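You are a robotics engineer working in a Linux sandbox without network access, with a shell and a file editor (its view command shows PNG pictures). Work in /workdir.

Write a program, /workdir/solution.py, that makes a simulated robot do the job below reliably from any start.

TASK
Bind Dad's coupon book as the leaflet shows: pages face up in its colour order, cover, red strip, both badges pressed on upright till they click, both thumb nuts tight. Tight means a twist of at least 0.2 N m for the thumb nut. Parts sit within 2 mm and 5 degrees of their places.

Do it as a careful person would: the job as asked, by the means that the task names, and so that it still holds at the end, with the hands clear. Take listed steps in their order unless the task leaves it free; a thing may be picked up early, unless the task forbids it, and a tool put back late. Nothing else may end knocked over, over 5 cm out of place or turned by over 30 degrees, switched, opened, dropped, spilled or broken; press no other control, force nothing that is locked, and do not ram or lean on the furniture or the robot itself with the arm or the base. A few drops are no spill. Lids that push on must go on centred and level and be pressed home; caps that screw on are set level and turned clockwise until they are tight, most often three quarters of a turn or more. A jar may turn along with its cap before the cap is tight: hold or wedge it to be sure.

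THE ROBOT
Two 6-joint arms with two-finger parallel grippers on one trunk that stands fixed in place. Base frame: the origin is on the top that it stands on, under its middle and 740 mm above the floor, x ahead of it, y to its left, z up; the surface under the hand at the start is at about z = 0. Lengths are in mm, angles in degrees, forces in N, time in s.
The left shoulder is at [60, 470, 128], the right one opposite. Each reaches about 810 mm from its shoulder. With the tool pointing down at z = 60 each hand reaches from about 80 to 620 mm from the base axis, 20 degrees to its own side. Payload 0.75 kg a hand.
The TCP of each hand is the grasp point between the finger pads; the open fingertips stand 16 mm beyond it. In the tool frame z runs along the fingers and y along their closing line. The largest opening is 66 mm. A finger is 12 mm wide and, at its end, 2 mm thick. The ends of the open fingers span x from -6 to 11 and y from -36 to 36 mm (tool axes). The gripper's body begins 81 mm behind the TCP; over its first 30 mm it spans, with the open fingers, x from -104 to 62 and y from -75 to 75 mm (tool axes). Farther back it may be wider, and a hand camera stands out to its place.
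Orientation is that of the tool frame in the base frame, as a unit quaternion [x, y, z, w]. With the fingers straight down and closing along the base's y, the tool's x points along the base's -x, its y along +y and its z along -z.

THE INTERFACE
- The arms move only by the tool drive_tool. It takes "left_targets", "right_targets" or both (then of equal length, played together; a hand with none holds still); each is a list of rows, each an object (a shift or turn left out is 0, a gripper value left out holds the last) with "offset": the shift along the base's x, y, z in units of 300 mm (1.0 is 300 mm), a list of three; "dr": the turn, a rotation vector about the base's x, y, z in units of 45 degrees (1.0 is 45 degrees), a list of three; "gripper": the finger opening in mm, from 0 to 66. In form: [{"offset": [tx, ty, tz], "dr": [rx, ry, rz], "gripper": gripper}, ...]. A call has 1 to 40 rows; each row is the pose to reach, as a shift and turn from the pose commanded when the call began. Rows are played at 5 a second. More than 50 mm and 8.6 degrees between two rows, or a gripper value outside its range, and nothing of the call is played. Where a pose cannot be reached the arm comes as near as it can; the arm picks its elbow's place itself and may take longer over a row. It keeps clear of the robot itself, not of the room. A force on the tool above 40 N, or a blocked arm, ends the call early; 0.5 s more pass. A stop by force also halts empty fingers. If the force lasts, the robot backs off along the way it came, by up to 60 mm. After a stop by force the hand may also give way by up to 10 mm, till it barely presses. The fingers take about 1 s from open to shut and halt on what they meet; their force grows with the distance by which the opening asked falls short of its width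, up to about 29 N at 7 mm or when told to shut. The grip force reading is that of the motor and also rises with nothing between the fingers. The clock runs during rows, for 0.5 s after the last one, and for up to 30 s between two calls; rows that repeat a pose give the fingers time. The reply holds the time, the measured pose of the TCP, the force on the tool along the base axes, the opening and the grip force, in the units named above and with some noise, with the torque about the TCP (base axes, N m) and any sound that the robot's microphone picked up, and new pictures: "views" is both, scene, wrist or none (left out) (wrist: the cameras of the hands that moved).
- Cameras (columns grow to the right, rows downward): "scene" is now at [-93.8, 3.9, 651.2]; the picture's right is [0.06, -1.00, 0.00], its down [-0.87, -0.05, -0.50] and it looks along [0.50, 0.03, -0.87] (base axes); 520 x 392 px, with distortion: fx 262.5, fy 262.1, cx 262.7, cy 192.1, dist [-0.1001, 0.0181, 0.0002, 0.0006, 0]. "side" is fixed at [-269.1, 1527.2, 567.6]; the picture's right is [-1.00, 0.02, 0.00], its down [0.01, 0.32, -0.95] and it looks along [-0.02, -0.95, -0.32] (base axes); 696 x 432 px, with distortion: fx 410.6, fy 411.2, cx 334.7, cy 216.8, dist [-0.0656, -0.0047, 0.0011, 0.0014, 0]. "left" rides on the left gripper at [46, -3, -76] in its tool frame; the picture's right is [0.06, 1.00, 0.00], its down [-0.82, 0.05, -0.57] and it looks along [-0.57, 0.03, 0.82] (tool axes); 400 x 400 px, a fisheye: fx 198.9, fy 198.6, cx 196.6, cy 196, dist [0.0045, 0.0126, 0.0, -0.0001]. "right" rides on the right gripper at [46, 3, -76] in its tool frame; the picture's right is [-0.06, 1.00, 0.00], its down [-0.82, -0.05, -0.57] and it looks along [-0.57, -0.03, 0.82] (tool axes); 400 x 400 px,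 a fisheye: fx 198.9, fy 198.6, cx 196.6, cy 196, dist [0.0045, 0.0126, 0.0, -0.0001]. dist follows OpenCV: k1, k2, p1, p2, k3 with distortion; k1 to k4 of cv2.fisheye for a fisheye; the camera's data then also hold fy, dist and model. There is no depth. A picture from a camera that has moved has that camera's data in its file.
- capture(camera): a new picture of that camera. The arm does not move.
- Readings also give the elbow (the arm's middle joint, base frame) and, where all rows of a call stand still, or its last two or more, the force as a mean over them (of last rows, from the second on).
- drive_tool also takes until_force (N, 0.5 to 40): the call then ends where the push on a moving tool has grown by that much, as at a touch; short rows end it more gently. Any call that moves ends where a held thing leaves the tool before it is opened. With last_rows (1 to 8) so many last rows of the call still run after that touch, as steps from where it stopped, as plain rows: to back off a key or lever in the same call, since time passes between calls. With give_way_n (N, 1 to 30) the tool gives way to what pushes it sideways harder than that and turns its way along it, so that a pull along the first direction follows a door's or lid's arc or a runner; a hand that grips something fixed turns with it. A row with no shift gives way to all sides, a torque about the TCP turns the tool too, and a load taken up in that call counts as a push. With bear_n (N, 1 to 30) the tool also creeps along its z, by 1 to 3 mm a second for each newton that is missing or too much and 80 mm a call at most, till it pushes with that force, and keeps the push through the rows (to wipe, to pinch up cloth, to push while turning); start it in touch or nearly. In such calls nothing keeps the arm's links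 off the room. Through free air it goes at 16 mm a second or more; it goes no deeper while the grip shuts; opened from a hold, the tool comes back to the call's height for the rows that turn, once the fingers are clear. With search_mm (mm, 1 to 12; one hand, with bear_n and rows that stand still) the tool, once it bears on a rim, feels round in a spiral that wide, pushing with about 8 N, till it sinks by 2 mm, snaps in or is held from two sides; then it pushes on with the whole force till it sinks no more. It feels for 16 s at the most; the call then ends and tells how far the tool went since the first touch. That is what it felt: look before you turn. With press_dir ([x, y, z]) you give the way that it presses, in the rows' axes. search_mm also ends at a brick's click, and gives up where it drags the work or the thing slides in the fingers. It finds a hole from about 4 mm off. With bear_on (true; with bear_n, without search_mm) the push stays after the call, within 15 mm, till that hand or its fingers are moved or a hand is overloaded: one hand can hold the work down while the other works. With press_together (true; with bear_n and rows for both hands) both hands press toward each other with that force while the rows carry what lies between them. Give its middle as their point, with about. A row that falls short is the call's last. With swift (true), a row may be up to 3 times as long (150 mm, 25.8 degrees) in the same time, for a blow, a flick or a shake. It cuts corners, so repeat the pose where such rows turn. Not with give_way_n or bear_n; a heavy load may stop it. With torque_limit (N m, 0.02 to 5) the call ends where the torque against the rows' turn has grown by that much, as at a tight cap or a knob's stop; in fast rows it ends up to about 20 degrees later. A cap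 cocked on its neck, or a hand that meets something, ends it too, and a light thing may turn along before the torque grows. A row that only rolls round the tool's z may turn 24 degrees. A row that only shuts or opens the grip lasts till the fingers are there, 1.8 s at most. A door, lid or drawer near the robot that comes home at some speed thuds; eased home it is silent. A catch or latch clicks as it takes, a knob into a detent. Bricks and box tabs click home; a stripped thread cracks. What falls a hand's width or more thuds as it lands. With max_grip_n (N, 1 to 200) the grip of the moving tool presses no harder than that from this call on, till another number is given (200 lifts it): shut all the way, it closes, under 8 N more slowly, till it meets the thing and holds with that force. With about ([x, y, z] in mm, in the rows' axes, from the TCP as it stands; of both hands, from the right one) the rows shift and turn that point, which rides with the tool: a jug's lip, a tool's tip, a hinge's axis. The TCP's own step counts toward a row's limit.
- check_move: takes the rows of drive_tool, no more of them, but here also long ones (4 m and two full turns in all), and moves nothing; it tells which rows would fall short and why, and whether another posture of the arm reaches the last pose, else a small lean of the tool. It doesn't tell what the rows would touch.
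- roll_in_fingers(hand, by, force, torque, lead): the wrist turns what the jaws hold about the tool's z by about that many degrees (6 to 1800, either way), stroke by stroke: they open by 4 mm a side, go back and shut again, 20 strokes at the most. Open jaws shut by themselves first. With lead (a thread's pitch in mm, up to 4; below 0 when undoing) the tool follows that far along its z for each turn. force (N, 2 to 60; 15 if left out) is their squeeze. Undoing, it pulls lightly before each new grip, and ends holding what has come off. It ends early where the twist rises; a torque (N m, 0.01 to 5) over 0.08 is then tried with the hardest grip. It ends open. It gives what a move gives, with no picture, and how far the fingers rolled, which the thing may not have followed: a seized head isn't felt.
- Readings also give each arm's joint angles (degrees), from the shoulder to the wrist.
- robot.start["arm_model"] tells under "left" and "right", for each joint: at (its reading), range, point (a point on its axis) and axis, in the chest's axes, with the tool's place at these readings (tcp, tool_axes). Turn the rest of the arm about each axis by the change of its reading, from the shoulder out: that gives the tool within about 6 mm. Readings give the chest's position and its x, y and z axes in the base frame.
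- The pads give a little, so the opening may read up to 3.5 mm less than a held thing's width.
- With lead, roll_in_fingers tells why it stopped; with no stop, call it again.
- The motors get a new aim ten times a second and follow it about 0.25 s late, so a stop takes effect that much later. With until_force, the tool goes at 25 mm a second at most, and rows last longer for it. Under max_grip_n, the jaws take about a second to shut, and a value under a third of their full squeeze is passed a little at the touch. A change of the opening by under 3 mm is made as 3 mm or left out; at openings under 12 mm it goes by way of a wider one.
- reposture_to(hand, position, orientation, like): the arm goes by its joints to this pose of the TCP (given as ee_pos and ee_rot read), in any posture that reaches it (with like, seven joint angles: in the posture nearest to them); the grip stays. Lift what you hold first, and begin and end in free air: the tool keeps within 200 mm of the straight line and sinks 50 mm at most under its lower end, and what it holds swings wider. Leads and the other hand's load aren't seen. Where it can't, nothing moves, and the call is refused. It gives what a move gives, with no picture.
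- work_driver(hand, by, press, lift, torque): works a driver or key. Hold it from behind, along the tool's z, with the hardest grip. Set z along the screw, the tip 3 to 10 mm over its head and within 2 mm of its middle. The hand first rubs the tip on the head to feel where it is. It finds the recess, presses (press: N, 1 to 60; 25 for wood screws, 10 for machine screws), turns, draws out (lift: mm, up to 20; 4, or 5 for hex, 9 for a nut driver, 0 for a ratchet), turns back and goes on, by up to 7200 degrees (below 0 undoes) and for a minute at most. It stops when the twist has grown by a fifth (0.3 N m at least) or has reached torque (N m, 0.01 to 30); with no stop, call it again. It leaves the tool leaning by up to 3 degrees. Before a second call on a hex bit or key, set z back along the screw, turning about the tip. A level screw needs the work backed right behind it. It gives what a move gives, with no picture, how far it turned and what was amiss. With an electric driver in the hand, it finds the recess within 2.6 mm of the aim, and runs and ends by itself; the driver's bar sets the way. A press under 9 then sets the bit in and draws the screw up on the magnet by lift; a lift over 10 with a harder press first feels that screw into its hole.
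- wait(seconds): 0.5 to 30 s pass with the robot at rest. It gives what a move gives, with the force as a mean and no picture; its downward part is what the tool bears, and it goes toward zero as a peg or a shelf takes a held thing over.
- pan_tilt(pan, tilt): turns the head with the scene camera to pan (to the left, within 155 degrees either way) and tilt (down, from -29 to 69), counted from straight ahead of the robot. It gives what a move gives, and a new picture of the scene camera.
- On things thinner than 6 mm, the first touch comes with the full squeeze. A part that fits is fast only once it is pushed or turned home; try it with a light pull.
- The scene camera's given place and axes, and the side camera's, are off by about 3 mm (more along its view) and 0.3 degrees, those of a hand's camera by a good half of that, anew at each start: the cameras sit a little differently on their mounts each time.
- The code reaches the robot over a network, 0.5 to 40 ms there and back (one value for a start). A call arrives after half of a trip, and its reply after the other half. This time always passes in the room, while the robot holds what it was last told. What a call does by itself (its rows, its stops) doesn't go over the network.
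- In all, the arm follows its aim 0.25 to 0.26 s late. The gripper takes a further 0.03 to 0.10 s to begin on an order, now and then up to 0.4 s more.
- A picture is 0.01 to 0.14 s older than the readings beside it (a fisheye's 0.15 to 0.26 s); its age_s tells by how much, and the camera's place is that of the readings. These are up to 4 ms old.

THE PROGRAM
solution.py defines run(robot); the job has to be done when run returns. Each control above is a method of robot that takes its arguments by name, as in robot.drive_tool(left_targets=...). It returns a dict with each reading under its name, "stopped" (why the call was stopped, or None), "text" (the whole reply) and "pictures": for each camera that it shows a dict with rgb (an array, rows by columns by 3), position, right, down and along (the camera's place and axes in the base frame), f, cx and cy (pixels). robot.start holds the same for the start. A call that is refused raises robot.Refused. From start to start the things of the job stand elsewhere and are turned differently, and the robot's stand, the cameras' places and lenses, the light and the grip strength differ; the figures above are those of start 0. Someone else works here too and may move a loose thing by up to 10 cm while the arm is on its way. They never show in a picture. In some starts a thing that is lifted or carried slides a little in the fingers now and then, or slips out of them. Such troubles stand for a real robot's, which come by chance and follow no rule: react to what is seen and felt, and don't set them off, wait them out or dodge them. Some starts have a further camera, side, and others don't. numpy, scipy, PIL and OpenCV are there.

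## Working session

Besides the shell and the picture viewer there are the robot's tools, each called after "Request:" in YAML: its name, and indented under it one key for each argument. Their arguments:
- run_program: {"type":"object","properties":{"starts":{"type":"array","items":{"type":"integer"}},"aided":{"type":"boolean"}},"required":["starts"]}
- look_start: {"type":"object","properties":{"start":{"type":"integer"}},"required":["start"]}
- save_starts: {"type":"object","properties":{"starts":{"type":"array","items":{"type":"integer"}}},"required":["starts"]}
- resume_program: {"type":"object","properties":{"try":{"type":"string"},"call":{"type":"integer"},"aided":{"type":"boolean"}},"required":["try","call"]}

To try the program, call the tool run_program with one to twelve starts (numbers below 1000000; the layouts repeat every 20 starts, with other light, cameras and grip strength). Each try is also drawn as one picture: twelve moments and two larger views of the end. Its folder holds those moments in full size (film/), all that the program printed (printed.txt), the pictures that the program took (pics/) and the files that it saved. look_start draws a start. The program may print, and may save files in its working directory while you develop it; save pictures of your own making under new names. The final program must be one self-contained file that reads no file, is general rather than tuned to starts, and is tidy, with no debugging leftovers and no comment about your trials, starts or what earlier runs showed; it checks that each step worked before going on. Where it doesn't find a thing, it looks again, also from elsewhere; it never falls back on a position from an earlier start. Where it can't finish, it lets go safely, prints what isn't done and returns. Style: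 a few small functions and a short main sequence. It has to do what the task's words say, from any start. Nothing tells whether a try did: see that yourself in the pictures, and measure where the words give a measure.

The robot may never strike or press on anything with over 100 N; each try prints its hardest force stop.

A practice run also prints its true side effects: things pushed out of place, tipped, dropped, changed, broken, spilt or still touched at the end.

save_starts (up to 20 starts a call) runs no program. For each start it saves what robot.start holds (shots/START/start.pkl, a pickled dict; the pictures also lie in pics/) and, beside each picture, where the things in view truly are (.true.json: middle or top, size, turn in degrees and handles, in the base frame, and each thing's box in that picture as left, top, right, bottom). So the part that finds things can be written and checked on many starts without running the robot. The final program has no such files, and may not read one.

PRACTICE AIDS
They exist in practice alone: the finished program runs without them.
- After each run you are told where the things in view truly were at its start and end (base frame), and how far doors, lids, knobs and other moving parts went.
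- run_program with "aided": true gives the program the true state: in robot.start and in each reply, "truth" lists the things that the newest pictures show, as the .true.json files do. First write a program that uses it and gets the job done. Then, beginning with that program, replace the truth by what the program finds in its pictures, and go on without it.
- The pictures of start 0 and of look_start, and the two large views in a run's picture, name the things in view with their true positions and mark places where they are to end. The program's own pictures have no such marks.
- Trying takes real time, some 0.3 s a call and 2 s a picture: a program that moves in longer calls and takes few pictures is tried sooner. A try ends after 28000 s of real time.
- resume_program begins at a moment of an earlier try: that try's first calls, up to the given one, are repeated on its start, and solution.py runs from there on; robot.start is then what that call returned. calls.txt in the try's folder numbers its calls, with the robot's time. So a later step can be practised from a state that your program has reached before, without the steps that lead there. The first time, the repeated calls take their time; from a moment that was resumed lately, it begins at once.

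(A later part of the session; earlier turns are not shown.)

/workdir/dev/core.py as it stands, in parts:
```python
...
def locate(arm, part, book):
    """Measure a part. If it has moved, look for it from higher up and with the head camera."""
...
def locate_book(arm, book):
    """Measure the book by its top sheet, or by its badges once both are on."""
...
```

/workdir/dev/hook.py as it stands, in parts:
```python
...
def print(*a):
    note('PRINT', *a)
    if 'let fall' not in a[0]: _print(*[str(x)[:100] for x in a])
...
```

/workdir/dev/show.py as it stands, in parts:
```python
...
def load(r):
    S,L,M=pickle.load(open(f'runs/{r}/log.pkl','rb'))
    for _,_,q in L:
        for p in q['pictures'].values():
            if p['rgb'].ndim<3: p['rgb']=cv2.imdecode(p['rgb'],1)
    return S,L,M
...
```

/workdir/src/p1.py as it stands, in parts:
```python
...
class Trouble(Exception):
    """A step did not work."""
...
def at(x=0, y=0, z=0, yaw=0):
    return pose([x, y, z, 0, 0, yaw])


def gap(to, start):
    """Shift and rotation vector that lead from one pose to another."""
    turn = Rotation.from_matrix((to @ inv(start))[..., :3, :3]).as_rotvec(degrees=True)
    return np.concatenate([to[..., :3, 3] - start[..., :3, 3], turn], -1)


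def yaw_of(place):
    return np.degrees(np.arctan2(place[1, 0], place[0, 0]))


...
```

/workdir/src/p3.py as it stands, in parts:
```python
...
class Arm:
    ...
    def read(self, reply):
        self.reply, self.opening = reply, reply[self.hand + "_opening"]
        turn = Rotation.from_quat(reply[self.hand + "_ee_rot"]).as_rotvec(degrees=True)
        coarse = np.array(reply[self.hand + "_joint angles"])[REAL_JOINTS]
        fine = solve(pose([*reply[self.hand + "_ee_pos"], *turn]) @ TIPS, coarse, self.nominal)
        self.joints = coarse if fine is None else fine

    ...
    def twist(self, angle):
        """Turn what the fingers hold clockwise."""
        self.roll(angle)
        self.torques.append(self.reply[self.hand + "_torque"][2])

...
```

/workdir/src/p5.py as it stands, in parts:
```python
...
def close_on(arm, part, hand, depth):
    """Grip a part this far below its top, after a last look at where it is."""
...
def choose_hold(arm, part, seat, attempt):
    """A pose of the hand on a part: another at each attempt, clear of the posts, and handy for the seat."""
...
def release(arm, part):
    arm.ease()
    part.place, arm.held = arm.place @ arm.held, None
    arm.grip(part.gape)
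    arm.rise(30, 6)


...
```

```bash
cd /workdir && cat src/p4.py src/p2.py
```

```text
# ----------------------------------------------------------- finding things

LYING = np.array([5, 5, 1, 0.3, 0.3, 10])       # leeway of a pose that is being refined
UNSURE = np.array([20, 20, 20, 6, 6, 10])
LEVEL = np.array([20, 20, 10, 0.3, 0.3, 10])
TABLE_MIDDLE, TABLE_REACH = (230, 0), (270, 620)
LAYOUT_MIDDLE, LAYOUT_REACH = (310, 0), (180, 560)      # the stretch ahead of the robot's feet
PADS = np.array([(x, y, 0) for x in (-6, -4, -2) for y in (-33, 33)])


def calibrate(arm, views, parts):
    """Fit the arm's errors so that its views agree on the parts and on the open fingertips."""
    sightings = []
    for view in views:
        for index, part in enumerate(parts):
            if norm(part.place[:2, 3] - view.camera[:2, 3]) < 240:
                share, place = refine(view, part, spot(view, part, part.place, 70), UNSURE)
                if share > 0.7:
                    sightings.append((trace(view, part, place, 2), index))
        view.clear[:] = 1
        sightings.append((Edges(view, arm.actual(view.joints), PADS, unit(PADS * (0, -1, 0)), "black", 12), None))

    def errors(values):
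        arm.errors = values[:24].reshape(4, 6)
        places = [part.place @ at(*shift) for part, shift in zip(parts, values[24:].reshape(-1, 4))]
        for view in views:
            view.camera = arm.camera(view.joints)
        return np.concatenate([edges.misses(arm.actual(edges.view.joints) if index is None else places[index])
                               for edges, index in sightings])

    spread = np.r_[ERROR_SPREAD.ravel(), (8, 8, 0.1, 3) * len(parts)]
    values = adjust(errors, 0 * spread, spread, (30, 20, 10, 5, 3, 2, 1, 1, 0.5, 0.5))
    fitting = abs(errors(values)) < 1
    note("cal", arm.hand, len(sightings), len(fitting), fitting.mean(), arm.errors.ravel())
    return fitting.sum() > 600 and fitting.mean() > 0.6


def tour(arm, parts):
    """Views of the arm's side of the table and of its middle, with the hand turned every way."""
    side = arm.side
    x, y = np.mean([part.place[:2, 3] for part in parts if part.place[1, 3] * side > 0], 0)
    for place in (at(x, y, 190), at(x, y, 100, 80 * side), at(260, 60 * side, 150, 70 * side),
                  at(280, 0, 120), at(300, 60 * side, 130, -90 * side),
                  at(x - 30, y - 50 * side, 140, -175 * side), at(x, y, 100, -80 * side)):
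        yield arm.look_from(place)


def head_view(robot):
    picture = robot.pan_tilt(pan=0, tilt=62)["pictures"]["scene"]
    view = View(picture, camera_of(picture), np.ones(picture["rgb"].shape[:2], np.uint8))
    white_balance([view])
    return view


def contrast(view, place):
    """How much print shows round a place."""
    return view.sample(view.pixels(carry(place, grid((30, 6), 1))))[0].std((0, 1)).sum()


def overview(view, parts):
    """Find the parts roughly. Of the two black ones, the cover is that with the print."""
    board, cover = (part for part in parts if part.colour == "black")
    for order in parts, parts[1:] + parts[:1]:
        view.clear[:] = 1
        for part in order:
            place = spot(view, part, at(*LAYOUT_MIDDLE, part.rest + part.thickness), LAYOUT_REACH)
            part.place = at(*place[:3, 3]) if part.small else place
            view.hide(part.corners(8))
            note("scene", part.name, part.place)
        if contrast(view, cover.place) > contrast(view, board.place):
            return


def survey(arms, parts):
    """Find the parts, and let each arm learn its errors from the sheets."""
    sheets = [part for part in parts if not part.small]
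    for arm in arms:
        arm.park()
    for arm in arms:
        for _ in range(3):
            overview(head_view(arm.robot), parts)
            views = list(tour(arm, sheets[1:]))
            arm.gains = white_balance(views)
            note("gains", arm.hand, arm.gains)
            learnt = calibrate(arm, views, sheets)
            arm.errors *= learnt
            arm.park()
            if learnt:
                break
        else:
            raise Trouble(f"the {arm.hand} hand's camera does not show the parts")


def colouring(view, part, place):
    """From -1 to 1, how clearly the part's colour shows just inside its outline at a pose."""
    points, outward = rim(part.outline)
    rgb, clear = view.sample(view.pixels(carry(place, [points - 2 * outward])))
    return (likeness(rgb, part.colour) * clear).sum() / max(clear.sum(), 1)


def sight(view, part, reach, spread, least=0.6):
    """Look for a part at and near its last place. If it shows clearly, note its place."""
    fits, planes = [], [part.place]
    if part.astray and part.broad and spread is UNSURE:     # it may lean on the posts
        propped = at(*part.place[:2, 3], POST_TOP - part.width / 4, yaw_of(part.place))
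        planes += [propped @ pose([0, 0, 0, lean, 0, 0]) for lean in (35, -35)]
    for guess in part.place, *(spot(view, part, plane, reach) for plane in planes):
        share, place = refine(view, part, guess, spread)
        colour = colouring(view, part, place)
        note("  see", part.name, colour, share, place, gap(place, part.place))
        if share > least and colour > -0.7:     # a glint can hide most of the colour in one view
            fits.append((share + colour / 3, place))
    if fits:
        _, part.place = max(fits, key=lambda fit: fit[0])
    return bool(fits)


def right_way_round(views, part):
    """Of a sheet's pose and its half turn, that with the posts at the spine or the print below it."""
    def evidence(view, place):
        if part.name == "back board":
            tips = np.vstack([grid(2, 1) + (*post, POST_TOP - 3) for post in POSTS])
            rgb, clear = view.sample(view.pixels(carry(place @ inv(part.seat), tips)))
            return ((likeness(rgb, "brass") + 1) * clear).mean()
        return contrast(view, place @ at(0, -17 - part.seat[1, 3]))

    note("  facing", [[round(float(evidence(view, place)), 2) for view in views] for place in (part.place, part.place @ at(yaw=180))])
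    return max(part.place, part.place @ at(yaw=180), key=lambda place: sum(evidence(view, place) for view in views))


def blank(views, sheet):
    """Whether a sheet shows no print, as on its back."""
    low, high = sorted(sum(contrast(view, sheet.place @ at(0, y)) for view in views) for y in (-17, 17))
    return high < min(1.5 * low, 100)


def glimpse(views, part):
    """Look for a small part by its colour alone. If it shows in all views alike, note its middle."""
    last = at(*part.place[:3, 3])
    pixels = [view.pixels(spot(view, part.plain, last, 60)[:3, 3]) for view in views]

    def misses(shift):
        return np.ravel([view.pixels(last[:3, 3] + shift) for view in views]) - np.ravel(pixels)

    place = last @ at(*adjust(misses, np.zeros(3), (60, 60, 5), (50, 20, 10, 5, 5)))
    samples = [view.sample(view.pixels(carry(place, grid(7, 1)))) for view in views]
    note("  glimpse", part.name, place[:3, 3], misses((place - last)[:3, 3]), np.array([(likeness(rgb, part.colour) * clear).mean() for rgb, clear in samples]))
    if seen := np.mean([likeness(rgb, part.colour) * clear for rgb, clear in samples]) > 0.3:
        part.place, part.upset = place, True
    return seen


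def hub_up(view, nut):
    """Whether a slanting view shows the dark bore of a nut above its rim."""
    _, face = refine(view, replace(nut, mark=None), nut.place, LYING)
    low, high = (view.sample(view.pixels(carry(face @ at(z=z), grid(2, 1))))[0].mean() for z in (0, HUB))
    note("  hub", low, high)
    return high < low


def orient(arm, part, views, book):
    """Settle what a part's outline leaves open: which way round a sheet lies, which way up a nut."""
    if np.ptp(part.corners()[:, 2]) < 4:
        part.place = level(part.place)
    if part.astray and part.broad and part.name != "back board" and blank(views, part):
        raise Trouble(f"the {part.name} lies face down")
    if part.broad or part in book.sheets:
        part.place = right_way_round(views, part)
    part.upset = (part.colour == "brass" and part.place[2, 3] < POST_TOP - 3
                  and hub_up(arm.look_from(arm.handiest(part.place) @ at(-30, 0, 40)), part))
    if part.upset:
        part.place = at(*part.place[:3, 3]) @ at(z=-HUB)


def triangulate(part, sightings, spread):
    """Fit a part to its edges in several views. Gives the share of them that fit, and the pose."""
    def misses(six):
        return np.concatenate([edges.misses(part.place @ pose(six)) for edges in sightings])

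    change = adjust(misses, np.zeros(6), spread, (10, 5, 2, 1, 0.5))
    note(" measured", part.name, np.mean(abs(misses(change)) < 1), (part.place @ pose(change))[:3, 3], yaw_of(part.place @ pose(change)), (part.place @ pose(change))[2, :2] * 57.3)
    return np.mean(abs(misses(change)) < 1), part.place @ pose(change)


def measure(arm, part, book):
    """Measure a part's pose in views that cross. Tells whether it was near its last place."""
    spread = LEVEL if part.small or part in book.bound else UNSURE
    views, sightings, fits = [], [], [(0, part.place)]
    for yaw, shift in (90, 35), (0, 10), (45, 25), (135, 0):
        part.place = level(part.place)
        views.append(view := arm.look_from(arm.handiest(part.place @ at(yaw=yaw)) @ at(shift, 0, 55)))
        book.mask(view, part)
        if sight(view, part, 60, spread):
            sightings.append(trace(view, part, part.place, 2))
            if len(sightings) > 1:
                fits.append(triangulate(part, sightings[-2:], spread))
        if fits[-1][0] > 0.8:
            break
    share, place = max(fits, key=lambda fit: fit[0])
    coloured = part.small or any(colouring(view, part, place) > 0 for view in views)
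    if coloured and share > (0.7 if part.small else 0.6):
        part.place = place
        orient(arm, part, [edges.view for edges in sightings[-2:]], book)
        return True
    if book.bound and book.sheets[-1].colour == part.colour:
        for view in views:
            view.hide(book.sheets[-1].corners(3))
    return part.small and part in book.loose and not part.fast and glimpse(views, part)


def locate(arm, part, book):
    """Measure a part. If it has moved, look for it from higher up and with the head camera."""
    height = part.seat[2, 3] if part in book.bound else TRAY + part.thickness
    last = at(*part.place[:2, 3], height)
    others = book.loose if part in book.bound else book.loose + book.bound
    ruled_out = [other.corners(5) for other in others if other is not part]
    for attempt in range(6):
        scout = arm if arm.distance(part) < 640 else arm.other
        scout.other.park()
        found = measure(scout, part, book)
        arm.other.park()
        if found:
            return
        if attempt % 2:
            arm.park()
            view, near, reach = head_view(arm.robot), at(*TABLE_MIDDLE, height), TABLE_REACH
        else:
            view, near, reach = arm.look_from(arm.handiest(last @ at(z=170, yaw=30 * attempt))), last, 140
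        for corners in ruled_out * (attempt != 2):
            view.hide(corners)
        part.place = spot(view, part if attempt < 4 else part.plain, near, reach)
        note("SEARCH", part.name, part.place)
        ruled_out.append(part.corners())
    part.place = last
    raise Trouble(f"the {part.name} is not to be seen")


def locate_book(arm, book):
    """Measure the book by its top sheet, or by its badges once both are on."""
    if len(book.fittings) < 2:
        return locate(arm, book.sheets[-1], book)
    star, heart = book.fittings[:2]
    for badge in star, heart:
        locate(arm, badge, book)
    x, y = gap(heart.place, star.place)[:2]
    if abs(norm((x, y)) - norm(gap(heart.seat, star.seat))) > 6:
        raise Trouble("the book has moved")
    middle = at(*(star.place + heart.place)[:3, 3] / 2, np.degrees(np.arctan2(y, x)))
    for part in book.bound:
        part.place = middle @ at(*-(star.seat + heart.seat)[:3, 3] / 2) @ part.seat


# ------------------------------------------------------------------ vision

# log(red / green), log(blue / green) and log(brightness) of things, plain and with sheen
COLOURS = {
    "red": [(1.05, 0.03, 4.2), (0.84, 0, 4.4), (0.5, 0.05, 4.85)],
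    "orange": [(0.47, -0.78, 4.6), (0.42, -0.58, 4.95)],
    "yellow": [(0.11, -0.95, 4.7), (0.1, -0.58, 5.2)],
    "green": [(-0.55, -0.6, 4.5), (-0.36, -0.38, 4.9)],
    "blue": [(-0.62, 0.4, 4.8), (-0.4, 0.33, 5.1)],
    "white": [(-0.02, 0.06, 4.9), (-0.02, 0.06, 5.25)],
    "black": [(-0.02, 0.08, 3.8), (0, 0.1, 4.3)],
    "brass": [(0.23, -0.82, 4.1), (0.17, -0.77, 4.9)],
    "mat": [(-0.25, -0.07, 4.35), (-0.18, -0.05, 4.85)],
    "wood": [(0.12, -0.22, 4.2), (0.08, -0.14, 4.9), (0.25, -0.36, 4.7)],
}
MAT = np.array([69, 90, 86])      # the green mat, as a camera without a cast shows it
LOOK_ALIKES = {"brass": ["yellow", "orange"], "yellow": ["brass"], "orange": ["brass"], "black": ["white"]}
TABLE_EDGE, LEAFLET = -70, 515      # parts are looked for between these, not among the printed ones


def likeness(rgb, colour):
    """From 1 where pixels clearly have this colour to -1 where they clearly have another."""
    log = np.log(np.maximum(rgb, 0) + 10)
    tone = np.stack([log[..., 0] - log[..., 1], log[..., 2] - log[..., 1], log.mean(-1)], -1)
    own, other = (np.min([norm((tone - sample) * (1, 1, 0.3), axis=-1)
                          for name in names for sample in COLOURS[name]], 0)
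                  for names in ([colour], set(COLOURS) - {colour, *LOOK_ALIKES.get(colour, [])}))
    return np.clip(3 * (other - own) / (other + own), -1, 1)


@dataclass
class View:
    """A picture, the pose of its camera, and which of its pixels show the room."""
    picture: dict
    camera: np.ndarray
    clear: np.ndarray
    joints: np.ndarray = None
    gains: np.ndarray = 1

    def pixels(self, points):
        return project(self.picture, carry(inv(self.camera), points))

    def sample(self, pixels):
        u, v = np.moveaxis(pixels.astype(np.float32), -1, 0)
        return (cv2.remap(self.picture["rgb"].astype(np.float32), u, v, cv2.INTER_CUBIC) * self.gains,
                cv2.remap(self.clear, u, v, cv2.INTER_NEAREST))

    def hide(self, corners):
        cv2.fillConvexPoly(self.clear, cv2.convexHull(self.pixels(corners).round().astype(np.int32)), 0)


def project(picture, points):
    """Pixels of points that are given in the camera's frame."""
    off_axis, k = norm(points[..., :2], axis=-1, keepdims=True) + 1e-9, picture["dist"]
    r = np.arctan2(off_axis, points[..., 2:])
    if picture["model"] != "fisheye":
        r = np.tan(r)
    bent = points[..., :2] / off_axis * (r + k[0] * r ** 3 + k[1] * r ** 5)
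    return bent * (picture["f"], picture["fy"]) + (picture["cx"], picture["cy"])


def camera_of(picture):
    axes = np.array([picture["right"], picture["down"], picture["along"]]).T
    return pose([*picture["position"], *Rotation.from_matrix(axes).as_rotvec(degrees=True)])


def grid(reach, step):
    """Points that cover a square or rectangle round the origin, as rows and columns."""
    x, y = np.meshgrid(*(np.arange(-n, n + 1) * step for n in np.broadcast_to(reach, 2) // step))
    return np.stack([x, y, 0 * x], -1)


def white_balance(views):
    """Take the cast out of a camera's views, going by the mat ahead of the robot. Gives the gains."""
    patch = grid((100, 80), 5) + (180, 0, 0)
    rgb, clear = map(np.vstack, zip(*(view.sample(view.pixels(patch)) for view in views)))
    gains = views[0].gains * MAT / np.median(rgb[clear > 0], 0)
    for view in views:
        view.gains = np.clip(gains / gains.mean(), 0.8, 1.2)
    return views[0].gains


def stencil(polygon, yaw, reach, step):
    """How much of each cell of a grid a turned polygon covers."""
    cells = 2 * (reach // step) + 1
    fine = np.zeros((cells * 5,) * 2, np.float32)
    corners = polygon @ at(yaw=yaw)[:2, :2].T * 5 / step + len(fine) // 2
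    cv2.fillPoly(fine, [corners.round().astype(np.int32)], 1)
    return cv2.resize(fine, (cells, cells), interpolation=cv2.INTER_AREA)


def spot(view, part, near, reach):
    """The rough pose of what looks most like the part within reach of a pose."""
    step, half = (1, 18) if part.small else (2, 90)
    points, inner = grid(np.add(reach, half), step), slice(half // step, -half // step)
    rgb, clear = view.sample(view.pixels(carry(near, points)))
    ahead = carry(near, points)[..., 0]
    clear[(ahead < TABLE_EDGE) | (ahead > LEAFLET)] = 0
    colour = (likeness(rgb, part.colour) * clear).astype(np.float32)
    if part.small:
        shade = (np.log(rgb[10:-10, 10:-10].clip(0) + 10) @ part.tint).astype(np.float32)
    matches = []
    for yaw in np.arange(-part.symmetry / 2, part.symmetry / 2, 12 if part.small else 3):
        inside = stencil(part.outline, yaw, half, step)
        beside = (cv2.dilate(inside, np.ones((13, 13))) - inside) * (grid(half, step) @ at(yaw=yaw)[:3, 1] > 0)
        scores = np.minimum(*(cv2.matchTemplate(colour, inside / inside.sum() - side / side.sum(), cv2.TM_CCORR)
                              for side in (beside, np.flip(beside)))) / 2
        if part.small:
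            mark = stencil(part.mark, yaw, half - 10, step)
            shape = cv2.matchTemplate(shade, mark, cv2.TM_CCOEFF_NORMED)
            strength = cv2.matchTemplate(shade, mark, cv2.TM_CCOEFF) / mark.sum()
            scores = (scores + np.minimum(shape, 6 * strength) * clear[inner, inner]) / 2
        _, score, _, (column, row) = cv2.minMaxLoc(scores)
        matches.append((score, *points[inner, inner][row, column], yaw))
    return near @ at(*max(matches)[1:])


def rim(polygon):
    """Points along a polygon, equally many on each side, and its outward direction at each."""
    points, outward, count = [], [], 120 // len(polygon)
    for start, side in zip(polygon, np.roll(polygon, -1, 0) - polygon):
        shares = np.linspace(0, 1, min(count, int(norm(side) / 2) + 1) + 2)[1:-1]
        points += [(*(start + side * share), 0) for share in shares]
        outward += [(side[1], -side[0], 0)] * len(shares)
    return np.array(points), unit(np.array(outward))


class Edges:
    """Where the edges of a thing truly run, looked for across the expected ones by reach pixels.

    A good edge is sharp, is no thin printed line, and is where the thing's colour ends.
    """

    def __init__(self, view, place, points, outward, colour, reach):
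        pixels = view.pixels(carry(place, points))
        along = unit(view.pixels(carry(place, points + np.cross(outward, (0, 0, 0.1)))) - pixels)
        across, steps = along[:, ::-1] * (1, -1), np.arange(-reach - 5, reach + 5, 0.25)
        path = pixels[:, None] + across[:, None] * steps[:, None]
        rgb, clear = zip(*(view.sample(path + along[:, None] * side) for side in (-1, 0, 1)))
        rgb, clear = np.mean(rgb, 0), np.all(clear, 0)
        sharp = norm(fall(rgb, 3, 3), axis=2)
        lasting = np.minimum(norm(fall(rgb, 10, 10), axis=2), norm(fall(rgb, 5, 8 + reach), axis=2))
        like = likeness(rgb, colour)
        merit = (np.tanh(np.minimum(sharp, lasting) / 30)
                 + 0.4 * np.minimum(fall(like, 5, 5), fall(like, 5, 8 + reach)))
        before, after = np.roll(sharp, 1, 1), np.roll(sharp, -1, 1)
        peaks = (sharp > np.maximum(before, after)) & (merit > 0.3) & (abs(steps) <= reach) & clear
        exact = np.where(peaks, steps + (after - before) / (2 * sharp - before - after).clip(1e-6) / 8, 100)
        found = exact[np.arange(len(points)), (100 * peaks + merit - 0.7 * (steps / reach) ** 2).argmax(1)]
        shown = clear[:, abs(steps) <= 3].all(1)
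        self.view, self.points, self.across = view, points[shown], across[shown]
        self.pixels = (pixels + across * found[:, None])[shown]

    def misses(self, place):
        """By how many pixels the edges of the thing at this place miss those that were found."""
        return ((self.view.pixels(carry(place, self.points)) - self.pixels) * self.across).sum(1)


def fall(rows, behind, ahead):
    return np.roll(rows, behind, 1) - np.roll(rows, -ahead, 1)


def trace(view, part, place, reach):
    """The part's edges that show crisply: its mark, and its rim where the side below is hidden."""
    points, outward = rim(part.outline)
    far = (((inv(place) @ view.camera)[:3, 3] - points) * outward).sum(1) < 0
    edges = [(points[far], outward[far])] + ([rim(part.mark[::-1])] if part.small else [])
    return Edges(view, place, *np.concatenate(edges, 1), part.colour, reach)


def refine(view, part, guess, spread):
    """Fit the part's edges to the picture. Gives the share of them that fit, and the pose."""
    fits = []
    for reaches in (4, 3, 2), (12, 8, 4, 2):
        change = np.zeros(6)
        for reach in reaches:
            edges = trace(view, part, guess @ pose(change), reach)
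            change = adjust(lambda six: edges.misses(guess @ pose(six)),
                            change, spread, (reach / 2, reach / 4, reach / 6))
        place = guess @ pose(change)
        fits.append(((abs(edges.misses(place)) < 1).sum() / max(len(edges.points), 30), place))
    return max(fits, key=lambda fit: fit[0])
```

```bash
cd /workdir && cat dev/resume.py dev/hook.py dev/build.sh dev/final.sh dev/n.sh; grep -n "heart" runs/046_start121/notes.txt | head -60
```

```text
# resume.py RUN K [extra]: build a solution.py that goes on from checkpoint K of RUN; prints the call number
import os,sys,pickle,subprocess
run,k=sys.argv[1],int(sys.argv[2]); c=pickle.load(open(f'runs/{run}/check.pkl','rb'))[k]
subprocess.run(['dev/build.sh',*sys.argv[3:],'dev/hook.py'])
total=int(open(f'runs/{run}/calls.txt').read().split('\n')[-2].split()[0]); own=len(pickle.load(open(f'runs/{run}/log.pkl','rb'))[1])
s=open('solution.py').read()
s=s.replace('''        survey(arms, loose)
        book = Book(loose)
''','''        book = restore(arms, loose)
''').replace("                checkpoint(arms, book)\n",f"                if part in book.bound: continue\n                if len(book.bound) >= {os.environ.get('UPTO',99)}: return\n                checkpoint(arms, book)\n")
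s=s.replace("    try: _run(Spy","    for h in ('left', 'right'): robot.start['pictures'].setdefault(h, dict(right=[1,0,0], down=[0,1,0], along=[0,0,1], position=[0,0,0]))\n    try: _run(Spy")
s+=f'''
STATE = {c!r}
def restore(arms, loose):
    for a, d in zip(arms, STATE['arms']):
        for k, v in d.items(): setattr(a, k, np.array(v))
        a.goal = a.joints; a.learn(0)
    for p, place in zip(loose, STATE['places']): p.place = np.array(place)
    book = Book(loose); book.site = np.array(STATE['site'])
    for _ in range(STATE['bound']): book.bound.append(loose.pop(0))
    return book
'''
open('solution.py','w').write(s); print('resume at call',total-own+c['call'])


import pickle, traceback
np.set_printoptions(precision=2, suppress=True, linewidth=200)
LOG = []; NOTES = []; CHECK = {}; KNOWN = ['', 'clock', 'chest position', 'chest axes', 'head pan, tilt', 'truth', 'pictures', 'text', 'stopped', 'stops so far']
def note(*a):
    NOTES.append(' '.join(str(x) for x in [len(LOG), *[gap(x, np.eye(4)) if getattr(x, "shape", 0) == (4, 4) else round(float(x), 2) if isinstance(x, (float, np.floating)) else x for x in a]]))
_print = print
def print(*a):
    note('PRINT', *a)
    if 'let fall' not in a[0]: _print(*[str(x)[:100] for x in a])
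def checkpoint(arms, book):
    L = lambda a: None if a is None else np.round(a, 6).tolist()
    CHECK[len(book.bound)] = dict(call=len(LOG), bound=len(book.bound), site=L(book.site), places=[L(p.place) for p in book.bound + book.loose],
        arms=[{k: L(getattr(a, k)) for k in ('errors', 'mount', 'drag', 'lead', 'goal', 'aim')} for a in arms])
    note('CHECKPOINT', len(book.bound))
FITS = []; _refine = refine
def refine(view, part, guess, spread):
    out = _refine(view, part, guess, spread)
    FITS.append((len(LOG), dict(picture=view.picture, camera=view.camera.copy(), clear=np.packbits(view.clear), joints=view.joints, gains=view.gains), part.name, guess, spread, out)); return out
class Spy:
    def __init__(s, robot): s.robot, s.start, s.Refused = robot, robot.start, robot.Refused
    def __getattr__(s, name):
        def call(**kw):
            r = getattr(s.robot, name)(**kw); LOG.append((name, kw, r))
            if r['stopped']: note('STOPPED', r['stopped'])
            for l in r['text'].split('\n'):
                if l.split(':')[0] not in KNOWN and not l.startswith(('left_', 'right_', 'stopped')) and 'picture' not in l and 'joints allow' not in l: note('TEXT', l[:300])
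            return r
        return call
def slim():
    for _, _, r in LOG:
        for p in r['pictures'].values(): p['rgb'] = cv2.imencode('.jpg', p['rgb'], [1, 97])[1]
_run = run
def run(robot):
    try: _run(Spy(robot))
    except Exception: note(traceback.format_exc()); _print(traceback.format_exc()[-400:])
    finally:
        slim(); pickle.dump((robot.start, LOG, FITS), open('log.pkl', 'wb')); pickle.dump(CHECK, open('check.pkl', 'wb')); open('notes.txt', 'w').write('\n'.join(NOTES) + '\n')
#!/bin/bash
# usage: build.sh [extra dev files]  -> solution.py
cd /workdir; cat src/p?.py > dev/core.py; cat dev/core.py "$@" > solution.py
#!/bin/bash
# the program without its notes -> solution.py
cd /workdir; cat src/p?.py | grep -vE '^\s*(note|checkpoint)\(' > solution.py
python3 - <<'PY'
import ast, re, builtins
src = open('/workdir/solution.py').read()
tree = ast.parse(src)
ns = {}; exec(compile(src, 'solution.py', 'exec'), ns)
names = [n.id for n in ast.walk(tree) if isinstance(n, ast.Name) and isinstance(n.ctx, ast.Load)]
attrs = [n.attr for n in ast.walk(tree) if isinstance(n, ast.Attribute) and isinstance(n.ctx, ast.Load)]
for n in ast.walk(tree):
    if isinstance(n, (ast.FunctionDef, ast.ClassDef)) and n.name not in names + attrs: print('unused def', n.name)
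    if isinstance(n, ast.Attribute) and isinstance(n.ctx, ast.Store) and n.attr not in attrs: print('unused attr', n.attr)
for k in ns:
    if k not in names and k not in ('__builtins__', '__doc__'): print('unused global', k)
for f in ast.walk(tree):
    if isinstance(f, ast.FunctionDef):
        loads = {n.id for n in ast.walk(f) if isinstance(n, ast.Name) and isinstance(n.ctx, ast.Load)}
        stores = {n.id for n in ast.walk(f) if isinstance(n, ast.Name) and isinstance(n.ctx, ast.Store)} | {a.arg for a in f.args.args}
        for s in stores - loads - {'_'}: print('unused local', f.name, s)
allstores = {n.id for n in ast.walk(tree) if isinstance(n, ast.Name) and isinstance(n.ctx, ast.Store)} | {a.arg for a in ast.walk(tree) if isinstance(a, ast.arg)} | {n.name for n in ast.walk(tree) if isinstance(n, (ast.FunctionDef, ast.ExceptHandler))}
for n in set(names) - allstores - set(ns) - set(dir(builtins)): print('undefined', n)
print(len(src.splitlines()), 'lines, longest', max(map(len, src.splitlines())))
PY
#!/bin/bash
# n.sh RUN first last [exclude]
awk -v a=$2 -v b=$3 '$1>=a && $1<=b' runs/$1/notes.txt | grep -v "${4:-settle}" | python3 -c "
import sys,re
last=None
for l in sys.stdin:
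    l=re.sub(r'-?\d+\.\d*',lambda m:('%g'%(round(float(m[0]),1 if abs(float(m[0]))>1 else 2)+0)),l); l=re.sub(r' +',' ',l).replace('[ ','[').replace(' ]',']').replace('thumb ','').strip()
    if ' see ' in l: l=l[:l.index(']')+1]
    print(l[:140])"
11:3 scene heart badge [ 439. -165.   15.    0.    0.    0.]
26:19 scene heart badge [ 439. -165.   15.    0.    0.    0.]
459:410 ===== heart badge right 838.1
460:413   see heart badge 1.0 1.0 [ 438.1  -162.08   12.21    0.     -0.      1.33] [-0.9   2.92 -2.79  0.   -0.    1.33]
461:413   see heart badge 1.0 1.0 [ 438.12 -162.09   12.32    0.     -0.      1.34] [-0.88  2.91 -2.68  0.   -0.    1.34]
462:415   see heart badge 1.0 1.0 [ 438.78 -162.64   14.33   -0.     -0.      1.54] [ 0.68 -0.56  2.13 -0.   -0.    0.21]
463:415   see heart badge 1.0 1.0 [ 438.78 -162.64   14.33   -0.     -0.      1.62] [ 0.68 -0.56  2.12 -0.   -0.    0.29]
464:415  measured heart badge 0.98 [ 438.13 -162.62   16.06] 2.23 [ 0.01 -0.01]
471:419  SEATED? heart badge [ 252.35 -175.41  -22.41    0.      0.     92.51]
472:422   see heart badge 1.0 1.0 [ 438.   -162.76   15.81   -0.      0.01    1.71] [-0.13 -0.14 -0.25 -0.    0.01 -0.52]
473:422   see heart badge 1.0 1.0 [ 438.   -162.76   15.81   -0.      0.01    1.71] [-0.13 -0.14 -0.25 -0.    0.01 -0.52]
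477:427  gripped heart badge 20.8 [ -1.8    0.73   5.18   0.25  -0.19 -15.98]
478:428   held heart badge 0.93 [ -1.76   0.02   5.19   0.24  -0.19 -16.65]
479:431   held heart badge 0.93 [ -1.71   0.05   5.07   0.24  -0.18 -16.78]
488:438   held heart badge 0.93 [ -2.43   0.1    5.15   0.27  -0.16 -32.81]
489:438  PROBE heart badge -3.48 [  0.34   3.27  -3.48   1.08  -0.04 -16.04]
490:441   held heart badge 0.93 [ -2.42   0.12   4.89   0.27  -0.16 -32.52]
503:452   held heart badge 0.93 [ -2.42   0.12   5.06   0.28  -0.16 -32.68]
504:452  PROBE heart badge -3.28 [ 0.9   2.38 -3.28  0.59 -0.28 -0.07]
511:460   see heart badge 1.0 1.0 [185.11  16.05  37.    -0.    -0.   -86.66] [-2.41 -1.11  2.53 -0.    0.    5.03]
512:460   see heart badge 1.0 1.0 [185.11  16.06  37.02  -0.    -0.   -86.62] [-2.41 -1.11  2.55 -0.    0.    5.07]
513:462   see heart badge 1.0 1.0 [185.51  17.1   35.03  -0.01  -0.01 -85.96] [ 0.4   1.05 -1.97 -0.01 -0.    0.7 ]
514:462   see heart badge 1.0 1.0 [185.51  17.1   35.03  -0.01  -0.01 -85.96] [ 0.4   1.05 -1.97 -0.01 -0.    0.7 ]
515:462  measured heart badge 1.0 [185.22  16.17  37.61] -85.3 [0.03 0.  ]
516:462  SEATED? heart badge [-1.23  0.62 -0.7   0.    0.    5.95]
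517:462 ===== heart badge left 913.6
518:465   see heart badge 1.0 1.0 [182.85  13.28  35.47  -0.    -0.   -85.08] [-2.37 -2.89 -2.15 -0.   -0.    0.23]
519:465   see heart badge 1.0 1.0 [182.85  13.28  35.48  -0.    -0.   -85.11] [-2.36 -2.89 -2.13 -0.   -0.    0.19]
520:467   see heart badge 1.0 1.0 [182.76  13.69  38.04  -0.    -0.   -85.24] [-0.09  0.42  2.58 -0.    0.   -0.17]
521:467   see heart badge 1.0 1.0 [182.76  13.69  38.04  -0.    -0.   -85.24] [-0.09  0.42  2.58 -0.    0.   -0.17]
522:467  measured heart badge 1.0 [182.8   13.27  36.47] -85.21 [ 0.01 -0.01]
529:471  SEATED? heart badge [ 0.54  0.8  -1.02  0.    0.    6.22]
530:471 ===== heart badge left 1045.5
531:473   see heart badge 1.0 1.0 [182.8   13.12  35.28  -0.    -0.   -84.96] [-0.   -0.14 -1.19 -0.    0.    0.24]
532:473   see heart badge 1.0 1.0 [182.8   13.12  35.28  -0.    -0.   -84.96] [-0.   -0.14 -1.19 -0.    0.    0.24]
533:475   see heart badge 1.0 1.0 [182.53  13.44  38.23  -0.     0.   -85.83] [-0.27  0.31  2.95 -0.    0.   -0.87]
534:475   see heart badge 1.0 1.0 [182.53  13.44  38.23  -0.     0.   -85.83] [-0.27  0.31  2.95 -0.    0.   -0.87]
535:475  measured heart badge 1.0 [182.63  13.06  36.88] -85.82 [ 0.01 -0.01]
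542:479  SEATED? heart badge [ 0.46  0.46 -0.77  0.    0.    5.57]
543:479 ===== heart badge right 1028.4
544:482   see heart badge 1.0 1.0 [185.59  16.22  36.83  -0.    -0.   -86.29] [ 2.97  3.16 -0.05 -0.   -0.   -0.48]
545:482   see heart badge 1.0 1.0 [185.61  16.22  36.73  -0.    -0.   -86.33] [ 2.98  3.16 -0.15 -0.   -0.   -0.52]
546:484   see heart badge 1.0 1.0 [185.35  16.76  35.79  -0.01  -0.01 -86.27] [-0.24  0.54 -1.04 -0.01 -0.    0.02]
547:484   see heart badge 1.0 1.0 [185.35  16.76  35.79  -0.01  -0.01 -86.27] [-0.24  0.54 -1.04 -0.01 -0.    0.02]
548:484  measured heart badge 1.0 [185.43  16.23  37.52] -86.21 [ 0.03 -0.  ]
555:488  SEATED? heart badge [ 0.39  0.57 -0.81  0.    0.    5.29]
556:488 ===== heart badge left 1064.8
557:491   see heart badge 1.0 1.0 [183.    12.87  35.11  -0.    -0.   -85.14] [-2.43 -3.35 -2.41 -0.    0.    1.07]
558:491   see heart badge 1.0 1.0 [182.99  12.87  35.02  -0.    -0.   -85.12] [-2.44 -3.36 -2.5  -0.    0.    1.1 ]
559:493   see heart badge 1.0 1.0 [182.75  13.44  37.36  -0.    -0.   -86.42] [-0.24  0.57  2.25 -0.    0.   -1.28]
560:493   see heart badge 1.0 1.0 [182.75  13.44  37.36  -0.    -0.   -86.42] [-0.24  0.57  2.25 -0.    0.   -1.28]
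561:493  measured heart badge 1.0 [182.92  12.88  35.47] -86.08 [ 0.02 -0.01]
568:497  SEATED? heart badge [ 0.58  0.48 -1.86  0.    0.    5.32]
569:497 ===== heart badge right 1087.1
570:500   see heart badge 1.0 1.0 [185.59  15.94  36.32  -0.    -0.   -86.39] [ 2.67  3.05  0.85 -0.   -0.   -0.31]
571:500   see heart badge 1.0 1.0 [185.59  15.94  36.35  -0.    -0.   -86.37] [ 2.67  3.06  0.88 -0.   -0.   -0.29]
572:502   see heart badge 1.0 1.0 [185.43  16.79  35.36  -0.01  -0.01 -86.98] [-0.17  0.86 -0.97 -0.01 -0.   -0.6 ]
573:502   see heart badge 1.0 1.0 [185.42  16.81  35.31  -0.01  -0.01 -87.02] [-0.17  0.87 -1.01 -0.01 -0.   -0.64]
574:502  measured heart badge 1.0 [185.38  15.98  37.73] -86.4 [ 0.03 -0.  ]
581:506  SEATED? heart badge [ 0.31  0.69 -0.95  0.    0.    5.01]
```

```bash
cd /workdir && dev/n.sh 046_start121 425 462 xxxx; cat runs/046_start121/printed.txt | head -30; sed -n 448,465p runs/046_start121/calls.txt
```

```text
425 settle [0.16 -0.63 -0.5 -0.11 0 -0.03]
425 sink 15.2 0.5 3.3
427 gripped heart badge 20.8 [-1.8 0.73 5.2 0.25 -0.19 -16]
428 held heart badge 0.93 [-1.8 0.02 5.2 0.24 -0.19 -16.6]
431 held heart badge 0.93 [-1.7 0.05 5.1 0.24 -0.18 -16.8]
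431 see strip 1 0.94 [239.7 -19.4 34.4 0 0 179.2]
431 see strip 1 0.94 [239.7 -19.4 34.4 0 0 179.2]
431 base 0.98 [0.04 0.11 0.08 0.01 -0.01 0.55]
434 settle [-0.15 1.5 0.6 0.3 0.31 -0.01]
435 settle [-0.28 -0.25 -1.2 -0.22 -0.01 -0.01]
435 sink 10.2 1.2 4.5
436 sink 4.5 5.7 7.9
437 sink 3.9 9.6 13.7
438 held heart badge 0.93 [-2.4 0.1 5.2 0.27 -0.16 -32.8]
438 PROBE heart badge -3.5 [0.34 3.3 -3.5 1.1 -0.04 -16]
441 held heart badge 0.93 [-2.4 0.12 4.9 0.27 -0.16 -32.5]
441 see strip 1 1 [239.7 -17.6 34.3 0 -0.02 178.8]
441 see strip 1 1 [239.7 -17.6 34.3 0 -0.02 178.7]
441 base 0.88 [0.21 0.26 -0.07 -0.02 0.01 -0.05]
444 settle [0.01 -0.47 -1.1 0.07 0.04 0.21]
445 settle [-0.74 0.33 0.71 0.02 0.2 -0.45]
446 settle [0.86 -0.71 -0.7 -0.04 -0.16 0.05]
447 settle [1.2 1.2 -0.67 0.18 0.24 -0.2]
448 settle [-0.18 1.2 1.6 0.01 -0.06 -0.09]
449 settle [-0.38 0.66 0.31 0.17 -0.01 -0.1]
449 sink 8.7 -0.31 4.3
450 sink 4.3 4 8.9
451 sink 4 8 15.4
452 held heart badge 0.93 [-2.4 0.12 5.1 0.28 -0.16 -32.7]
452 PROBE heart badge -3.3 [0.9 2.4 -3.3 0.59 -0.28 -0.07]
453 bear 17 [0.8, 6, 15.6] [188.7 15.8 33.9]
454 bear 23 [-1.9, -4.7, 20.3] [188.8 16.2 33.1]
455 TEXT heard: snap
455 bear 28 [-0.6, -2.3, 26.6] [188.6 15.1 29.3]
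456 ease [0.6, 3.7, 9.8] [188.7 15.1 29.4]
458 PRESSED True
460 see heart badge 1 1 [185.1 16.1 37 0 0 -86.7]
460 see heart badge 1 1 [185.1 16.1 37 0 0 -86.6]
462 see heart badge 1 1 [185.5 17.1 35 -0.01 -0.01 -86]
462 see heart badge 1 1 [185.5 17.1 35 -0.01 -0.01 -86]
462 measured heart badge 1 [185.2 16.2 37.6] -85.3 [0.03 0]
462 SEATED? heart badge [-1.2 0.62 -0.7 0 0 6]
462 ===== heart badge left 913.6
Not done: heart badge, first thumb nut, second thumb nut (the heart badge does not get into its plac
448 999.4 s drive_tool
449 1002.2 s drive_tool
450 1003.5 s drive_tool
451 1004.7 s drive_tool
452 1005.4 s drive_tool
453 1006.4 s drive_tool
454 1007.8 s drive_tool
455 1009.1 s drive_tool
456 1010.5 s drive_tool
457 1012.9 s drive_tool
458 1014.8 s drive_tool
459 1017.5 s drive_tool
460 1018.3 s drive_tool
461 1022.0 s drive_tool
462 1022.7 s drive_tool
463 1028.4 s drive_tool
464 1033.6 s drive_tool
465 1034.3 s drive_tool
```

```bash
cd /workdir && cat > dev/x10.py <<'EOF'


def fit(arms, part, book, add, fasten):
    arm = arms[1]
    part.place, part.fast = at(185.2, 16.2, 37.6, -85.3), True
    locate_book(arm, book)
    locate(arm, part, book)
    for _ in range(2):
        seat = book.seat(part)
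        off = gap(part.place, seat)[5]
        print("askew", off, yaw_of(seat), yaw_of(part.place))
        close_on(arm, part, choose_hold(arm, part, seat, 0), 6)
        for step in (3, 3):
            arm.twist(step); print(arm.torques[-1], arm.joints[5])
        release(arm, part)
        locate_book(arm, book)
        locate(arm, part, book)
    seat = book.seat(part)
    print("askew", gap(part.place, seat)[5], yaw_of(seat), yaw_of(part.place))
    raise Trouble("end")
EOF
python3 dev/resume.py 046_start121 10 dev/x10.py; python3 - <<'EOF'
import pickle
run='046_start121'
total=int(open(f'/workdir/runs/{run}/calls.txt').read().split('\n')[-2].split()[0]); own=len(pickle.load(open(f'/workdir/runs/{run}/log.pkl','rb'))[1]); print(total, own)
EOF
```

```text
resume at call 410
534 534
```

Request:
resume_program:
  try: "046_start121"
  call: 462
  aided: true

```text
start 121: the program ran to its end; ended at 1052 s after 17 calls; force stops 0; side effects: bk badge1 is still touched; picture: runs/047_start121/film.png
truly, at the start (base frame, mm): book back board middle [250.0, -65.0, 23.0], turned -1.0 degrees; coupon page middle [335.0, 332.0, 20.0], turned -91.0 degrees; coupon page middle [369.0, 193.0, 20.0], turned -1.0 degrees; coupon page middle [433.0, -323.0, 20.0], turned -89.0 degrees; coupon page middle [245.0, 334.0, 20.0], turned -91.0 degrees; coupon page middle [253.0, -327.0, 20.0], turned -89.0 degrees; coupon page middle [425.0, 331.0, 20.0], turned -91.0 degrees; book front board middle [343.0, -319.0, 22.0], turned -89.0 degrees; spine strip middle [340.0, -212.0, 21.0], turned 1.0 degrees; star badge middle [233.0, 195.0, 11.0], turned -91.0 degrees; thumb nut middle [216.0, -192.0, 13.0], turned -51.0 degrees; heart badge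 middle [439.0, -159.0, 11.0], turned -89.0 degrees; thumb nut middle [334.0, -161.0, 13.0], turned -89.0 degrees; cover tray middle [341.0, -274.0, 9.0], turned -89.0 degrees; page tray middle [335.0, 288.0, 9.0], turned -91.0 degrees; coupon book leaflet middle [622.0, 21.0, 133.0], turned -89.0 degrees
truly, at the end (base frame, mm): book back board middle [233.0, 6.0, 23.0], turned 179.0 degrees; coupon page middle [233.0, 6.0, 9.0], turned 180.0 degrees; coupon page middle [233.0, 5.0, 12.0], turned 179.0 degrees; coupon page middle [233.0, 5.0, 15.0], turned 180.0 degrees; coupon page middle [233.0, 6.0, 18.0], turned 179.0 degrees; coupon page middle [233.0, 5.0, 21.0], turned 179.0 degrees; coupon page middle [233.0, 5.0, 24.0], turned 179.0 degrees; book front board middle [240.0, 5.0, 29.0], turned 178.0 degrees; spine strip middle [239.0, -15.0, 31.0], turned 179.0 degrees; star badge middle [294.0, 16.0, 33.0], turned 178.0 degrees; thumb nut middle [216.0, -192.0, 13.0], turned -51.0 degrees; heart badge middle [186.0, 19.0, 33.0], turned -179.0 degrees; thumb nut middle [334.0, -161.0, 13.0], turned -89.0 degrees; page tray middle [335.0, 288.0, 9.0], turned -91.0 degrees; cover tray middle [341.0, -274.0, 9.0], turned -89.0 degrees; red t-shirt middle [629.0, 410.0, 35.0], its own corners (two of the hem, then the upper outer ends) [[548.0, 415.0, 2.0], [624.0, 433.0, 1.0], [645.0, 312.0, 1.0], [568.0, 483.0, 3.0]], the middle of its top edge [721.0, 357.0, 2.0], 17% lying open
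askew 5.429830057324784 -91.50944785236248 -86.07961779503769
add, fasten)
    ~~~^^^^^^^^^^^^^^^^^^^^^^^^^^^^^^^
  File "solution.py", line 1310, in fit
    arm.twist(step); print(arm.torques[-1], arm.joints[5])
                     ~~~~~^^^^^^^^^^^^^^^^^^^^^^^^^^^^^^^^
  File "solution.py", line 1327, in print
    if 'let fall' not in a[0]: _print(*[str(x)[:100] for x in a])
       ^^^^^^^^^^^^^^^^^^^^^^
TypeError: argument of type 'float' is not iterable
```

```bash
cd /workdir && sed -i 's/print(arm.torques\[-1\]/print("torque", arm.torques[-1]/' dev/x10.py && python3 dev/resume.py 046_start121 10 dev/x10.py
```

```text
resume at call 410
```

Request:
resume_program:
  try: "046_start121"
  call: 462
  aided: true

```text
start 121: the program ran to its end; ended at 1109 s after 50 calls; force stops 0; side effects: none; picture: runs/048_start121/film.png
truly, at the start (base frame, mm): book back board middle [250.0, -65.0, 23.0], turned -1.0 degrees; coupon page middle [335.0, 332.0, 20.0], turned -91.0 degrees; coupon page middle [369.0, 193.0, 20.0], turned -1.0 degrees; coupon page middle [433.0, -323.0, 20.0], turned -89.0 degrees; coupon page middle [245.0, 334.0, 20.0], turned -91.0 degrees; coupon page middle [253.0, -327.0, 20.0], turned -89.0 degrees; coupon page middle [425.0, 331.0, 20.0], turned -91.0 degrees; book front board middle [343.0, -319.0, 22.0], turned -89.0 degrees; spine strip middle [340.0, -212.0, 21.0], turned 1.0 degrees; star badge middle [233.0, 195.0, 11.0], turned -91.0 degrees; thumb nut middle [216.0, -192.0, 13.0], turned -51.0 degrees; heart badge middle [439.0, -159.0, 11.0], turned -89.0 degrees; thumb nut middle [334.0, -161.0, 13.0], turned -89.0 degrees; cover tray middle [341.0, -274.0, 9.0], turned -89.0 degrees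; page tray middle [335.0, 288.0, 9.0], turned -91.0 degrees; coupon book leaflet middle [622.0, 21.0, 133.0], turned -89.0 degrees
truly, at the end (base frame, mm): book back board middle [233.0, 6.0, 23.0], turned 179.0 degrees; coupon page middle [233.0, 6.0, 9.0], turned 179.0 degrees; coupon page middle [232.0, 6.0, 12.0], turned 179.0 degrees; coupon page middle [233.0, 5.0, 15.0], turned 179.0 degrees; coupon page middle [233.0, 6.0, 18.0], turned 179.0 degrees; coupon page middle [233.0, 5.0, 21.0], turned 179.0 degrees; coupon page middle [233.0, 6.0, 24.0], turned 179.0 degrees; book front board middle [240.0, 5.0, 29.0], turned 178.0 degrees; spine strip middle [239.0, -15.0, 31.0], turned 179.0 degrees; star badge middle [294.0, 16.0, 33.0], turned 178.0 degrees; thumb nut middle [216.0, -192.0, 13.0], turned -51.0 degrees; heart badge middle [186.0, 19.0, 33.0], turned 173.0 degrees; thumb nut middle [334.0, -161.0, 13.0], turned -89.0 degrees; page tray middle [335.0, 288.0, 9.0], turned -91.0 degrees; cover tray middle [341.0, -274.0, 9.0], turned -89.0 degrees; red t-shirt middle [629.0, 410.0, 35.0], its own corners (two of the hem, then the upper outer ends) [[548.0, 415.0, 2.0], [624.0, 433.0, 1.0], [645.0, 312.0, 1.0], [568.0, 483.0, 3.0]], the middle of its top edge [721.0, 357.0, 2.0], 17% lying open
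askew 5.463114961389237 -91.47895032484904 -86.0158353634598
torque 0.07 -32.91273055778331
torque 0.04 -29.89351618356013
askew 0.5109136532530927 -91.87612688452644 -91.36521323127334
torque -0.01 -27.488622004943505
torque 0.12 -24.817689112127404
askew -5.079147793417078 -91.66592479110841 -96.74507258452549
Not done: heart badge, first thumb nut, second thumb nut (end).
```

```bash
cd /workdir && cat dev/badges.py; python3 dev/badges.py | tail -50; ls runs/046_start137
```

```text
import glob,re,sys,numpy as np,collections
np.set_printoptions(precision=2,suppress=True,linewidth=200)
stat=collections.Counter(); P=[]
for f in sorted(glob.glob('runs/0*/notes.txt')):
    if int(f[5:8])<29: continue
    seq=[];name=None
    for l in open(f):
        if '=====' in l:
            if seq and name and 'badge' in name and any(s.startswith('P') for s in seq):
                if sum(s.startswith('P') for s in seq)>1 or 'False' in seq or not any('CLICK' in s for s in seq):
                    if int(f[5:8])>=int(sys.argv[1]): print(f[5:-10],name,' '.join(seq)[:200])
                else: stat[' '.join(re.sub(r'\(.*\)','',s) for s in seq if not s.startswith('b3('))]+=1; P.append(float(re.search(r'P\((.*?),',' '.join(seq))[1]))
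            seq=[]; name=' '.join(l.split()[2:-1])
        if m:=re.match(r'\d+\s+PROBE .*? (-?[\d.]+) \[(.*)\]',l): g=np.array(m[2].split(),float); seq.append(f'P({m[1]},{np.hypot(*g[:2]):.1f},{g[5]:.1f})')
        if m:=re.match(r'\d+\s+bear (\d+) \[.*?, .*?, (.*?)\]',l): seq.append(f'b{m[1]}({m[2]})')
        if 'TEXT heard' in l and ('snap' in l or 'click' in l): seq.append('CLICK')
        if 'TEXT heard' in l and 'pop' in l: seq.append('pop')
        if 'PRESSED' in l: seq.append(l.split()[-1])
print(stat); print(np.percentile(P,[0,5,25,50,75,95,100]))
M=collections.defaultdict(list)
for f in sorted(glob.glob('runs/045*/notes.txt')+glob.glob('runs/03[145]*/notes.txt')):
    if '121' in f or '124' in f: continue
    for l in open(f):
        if m:=re.match(r'\d+\s+measured (.*?) ([\d.]+) \[',l): M[m[1]].append(float(m[2]))
for k,v in M.items(): print(k,len(v),np.sort(v)[:8],np.percentile(v,[5,50]))
calls.txt
check.pkl
film
film.png
log.pkl
notes.txt
pics
printed.txt
solution.pyTraceback (most recent call last):
  File "/workdir/dev/badges.py", line 11, in <module>
    if int(f[5:8])>=int(sys.argv[1]): print(f[5:-10],name,' '.join(seq)[:200])
                        ~~~~~~~~^^^
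IndexError: list index out of range
```

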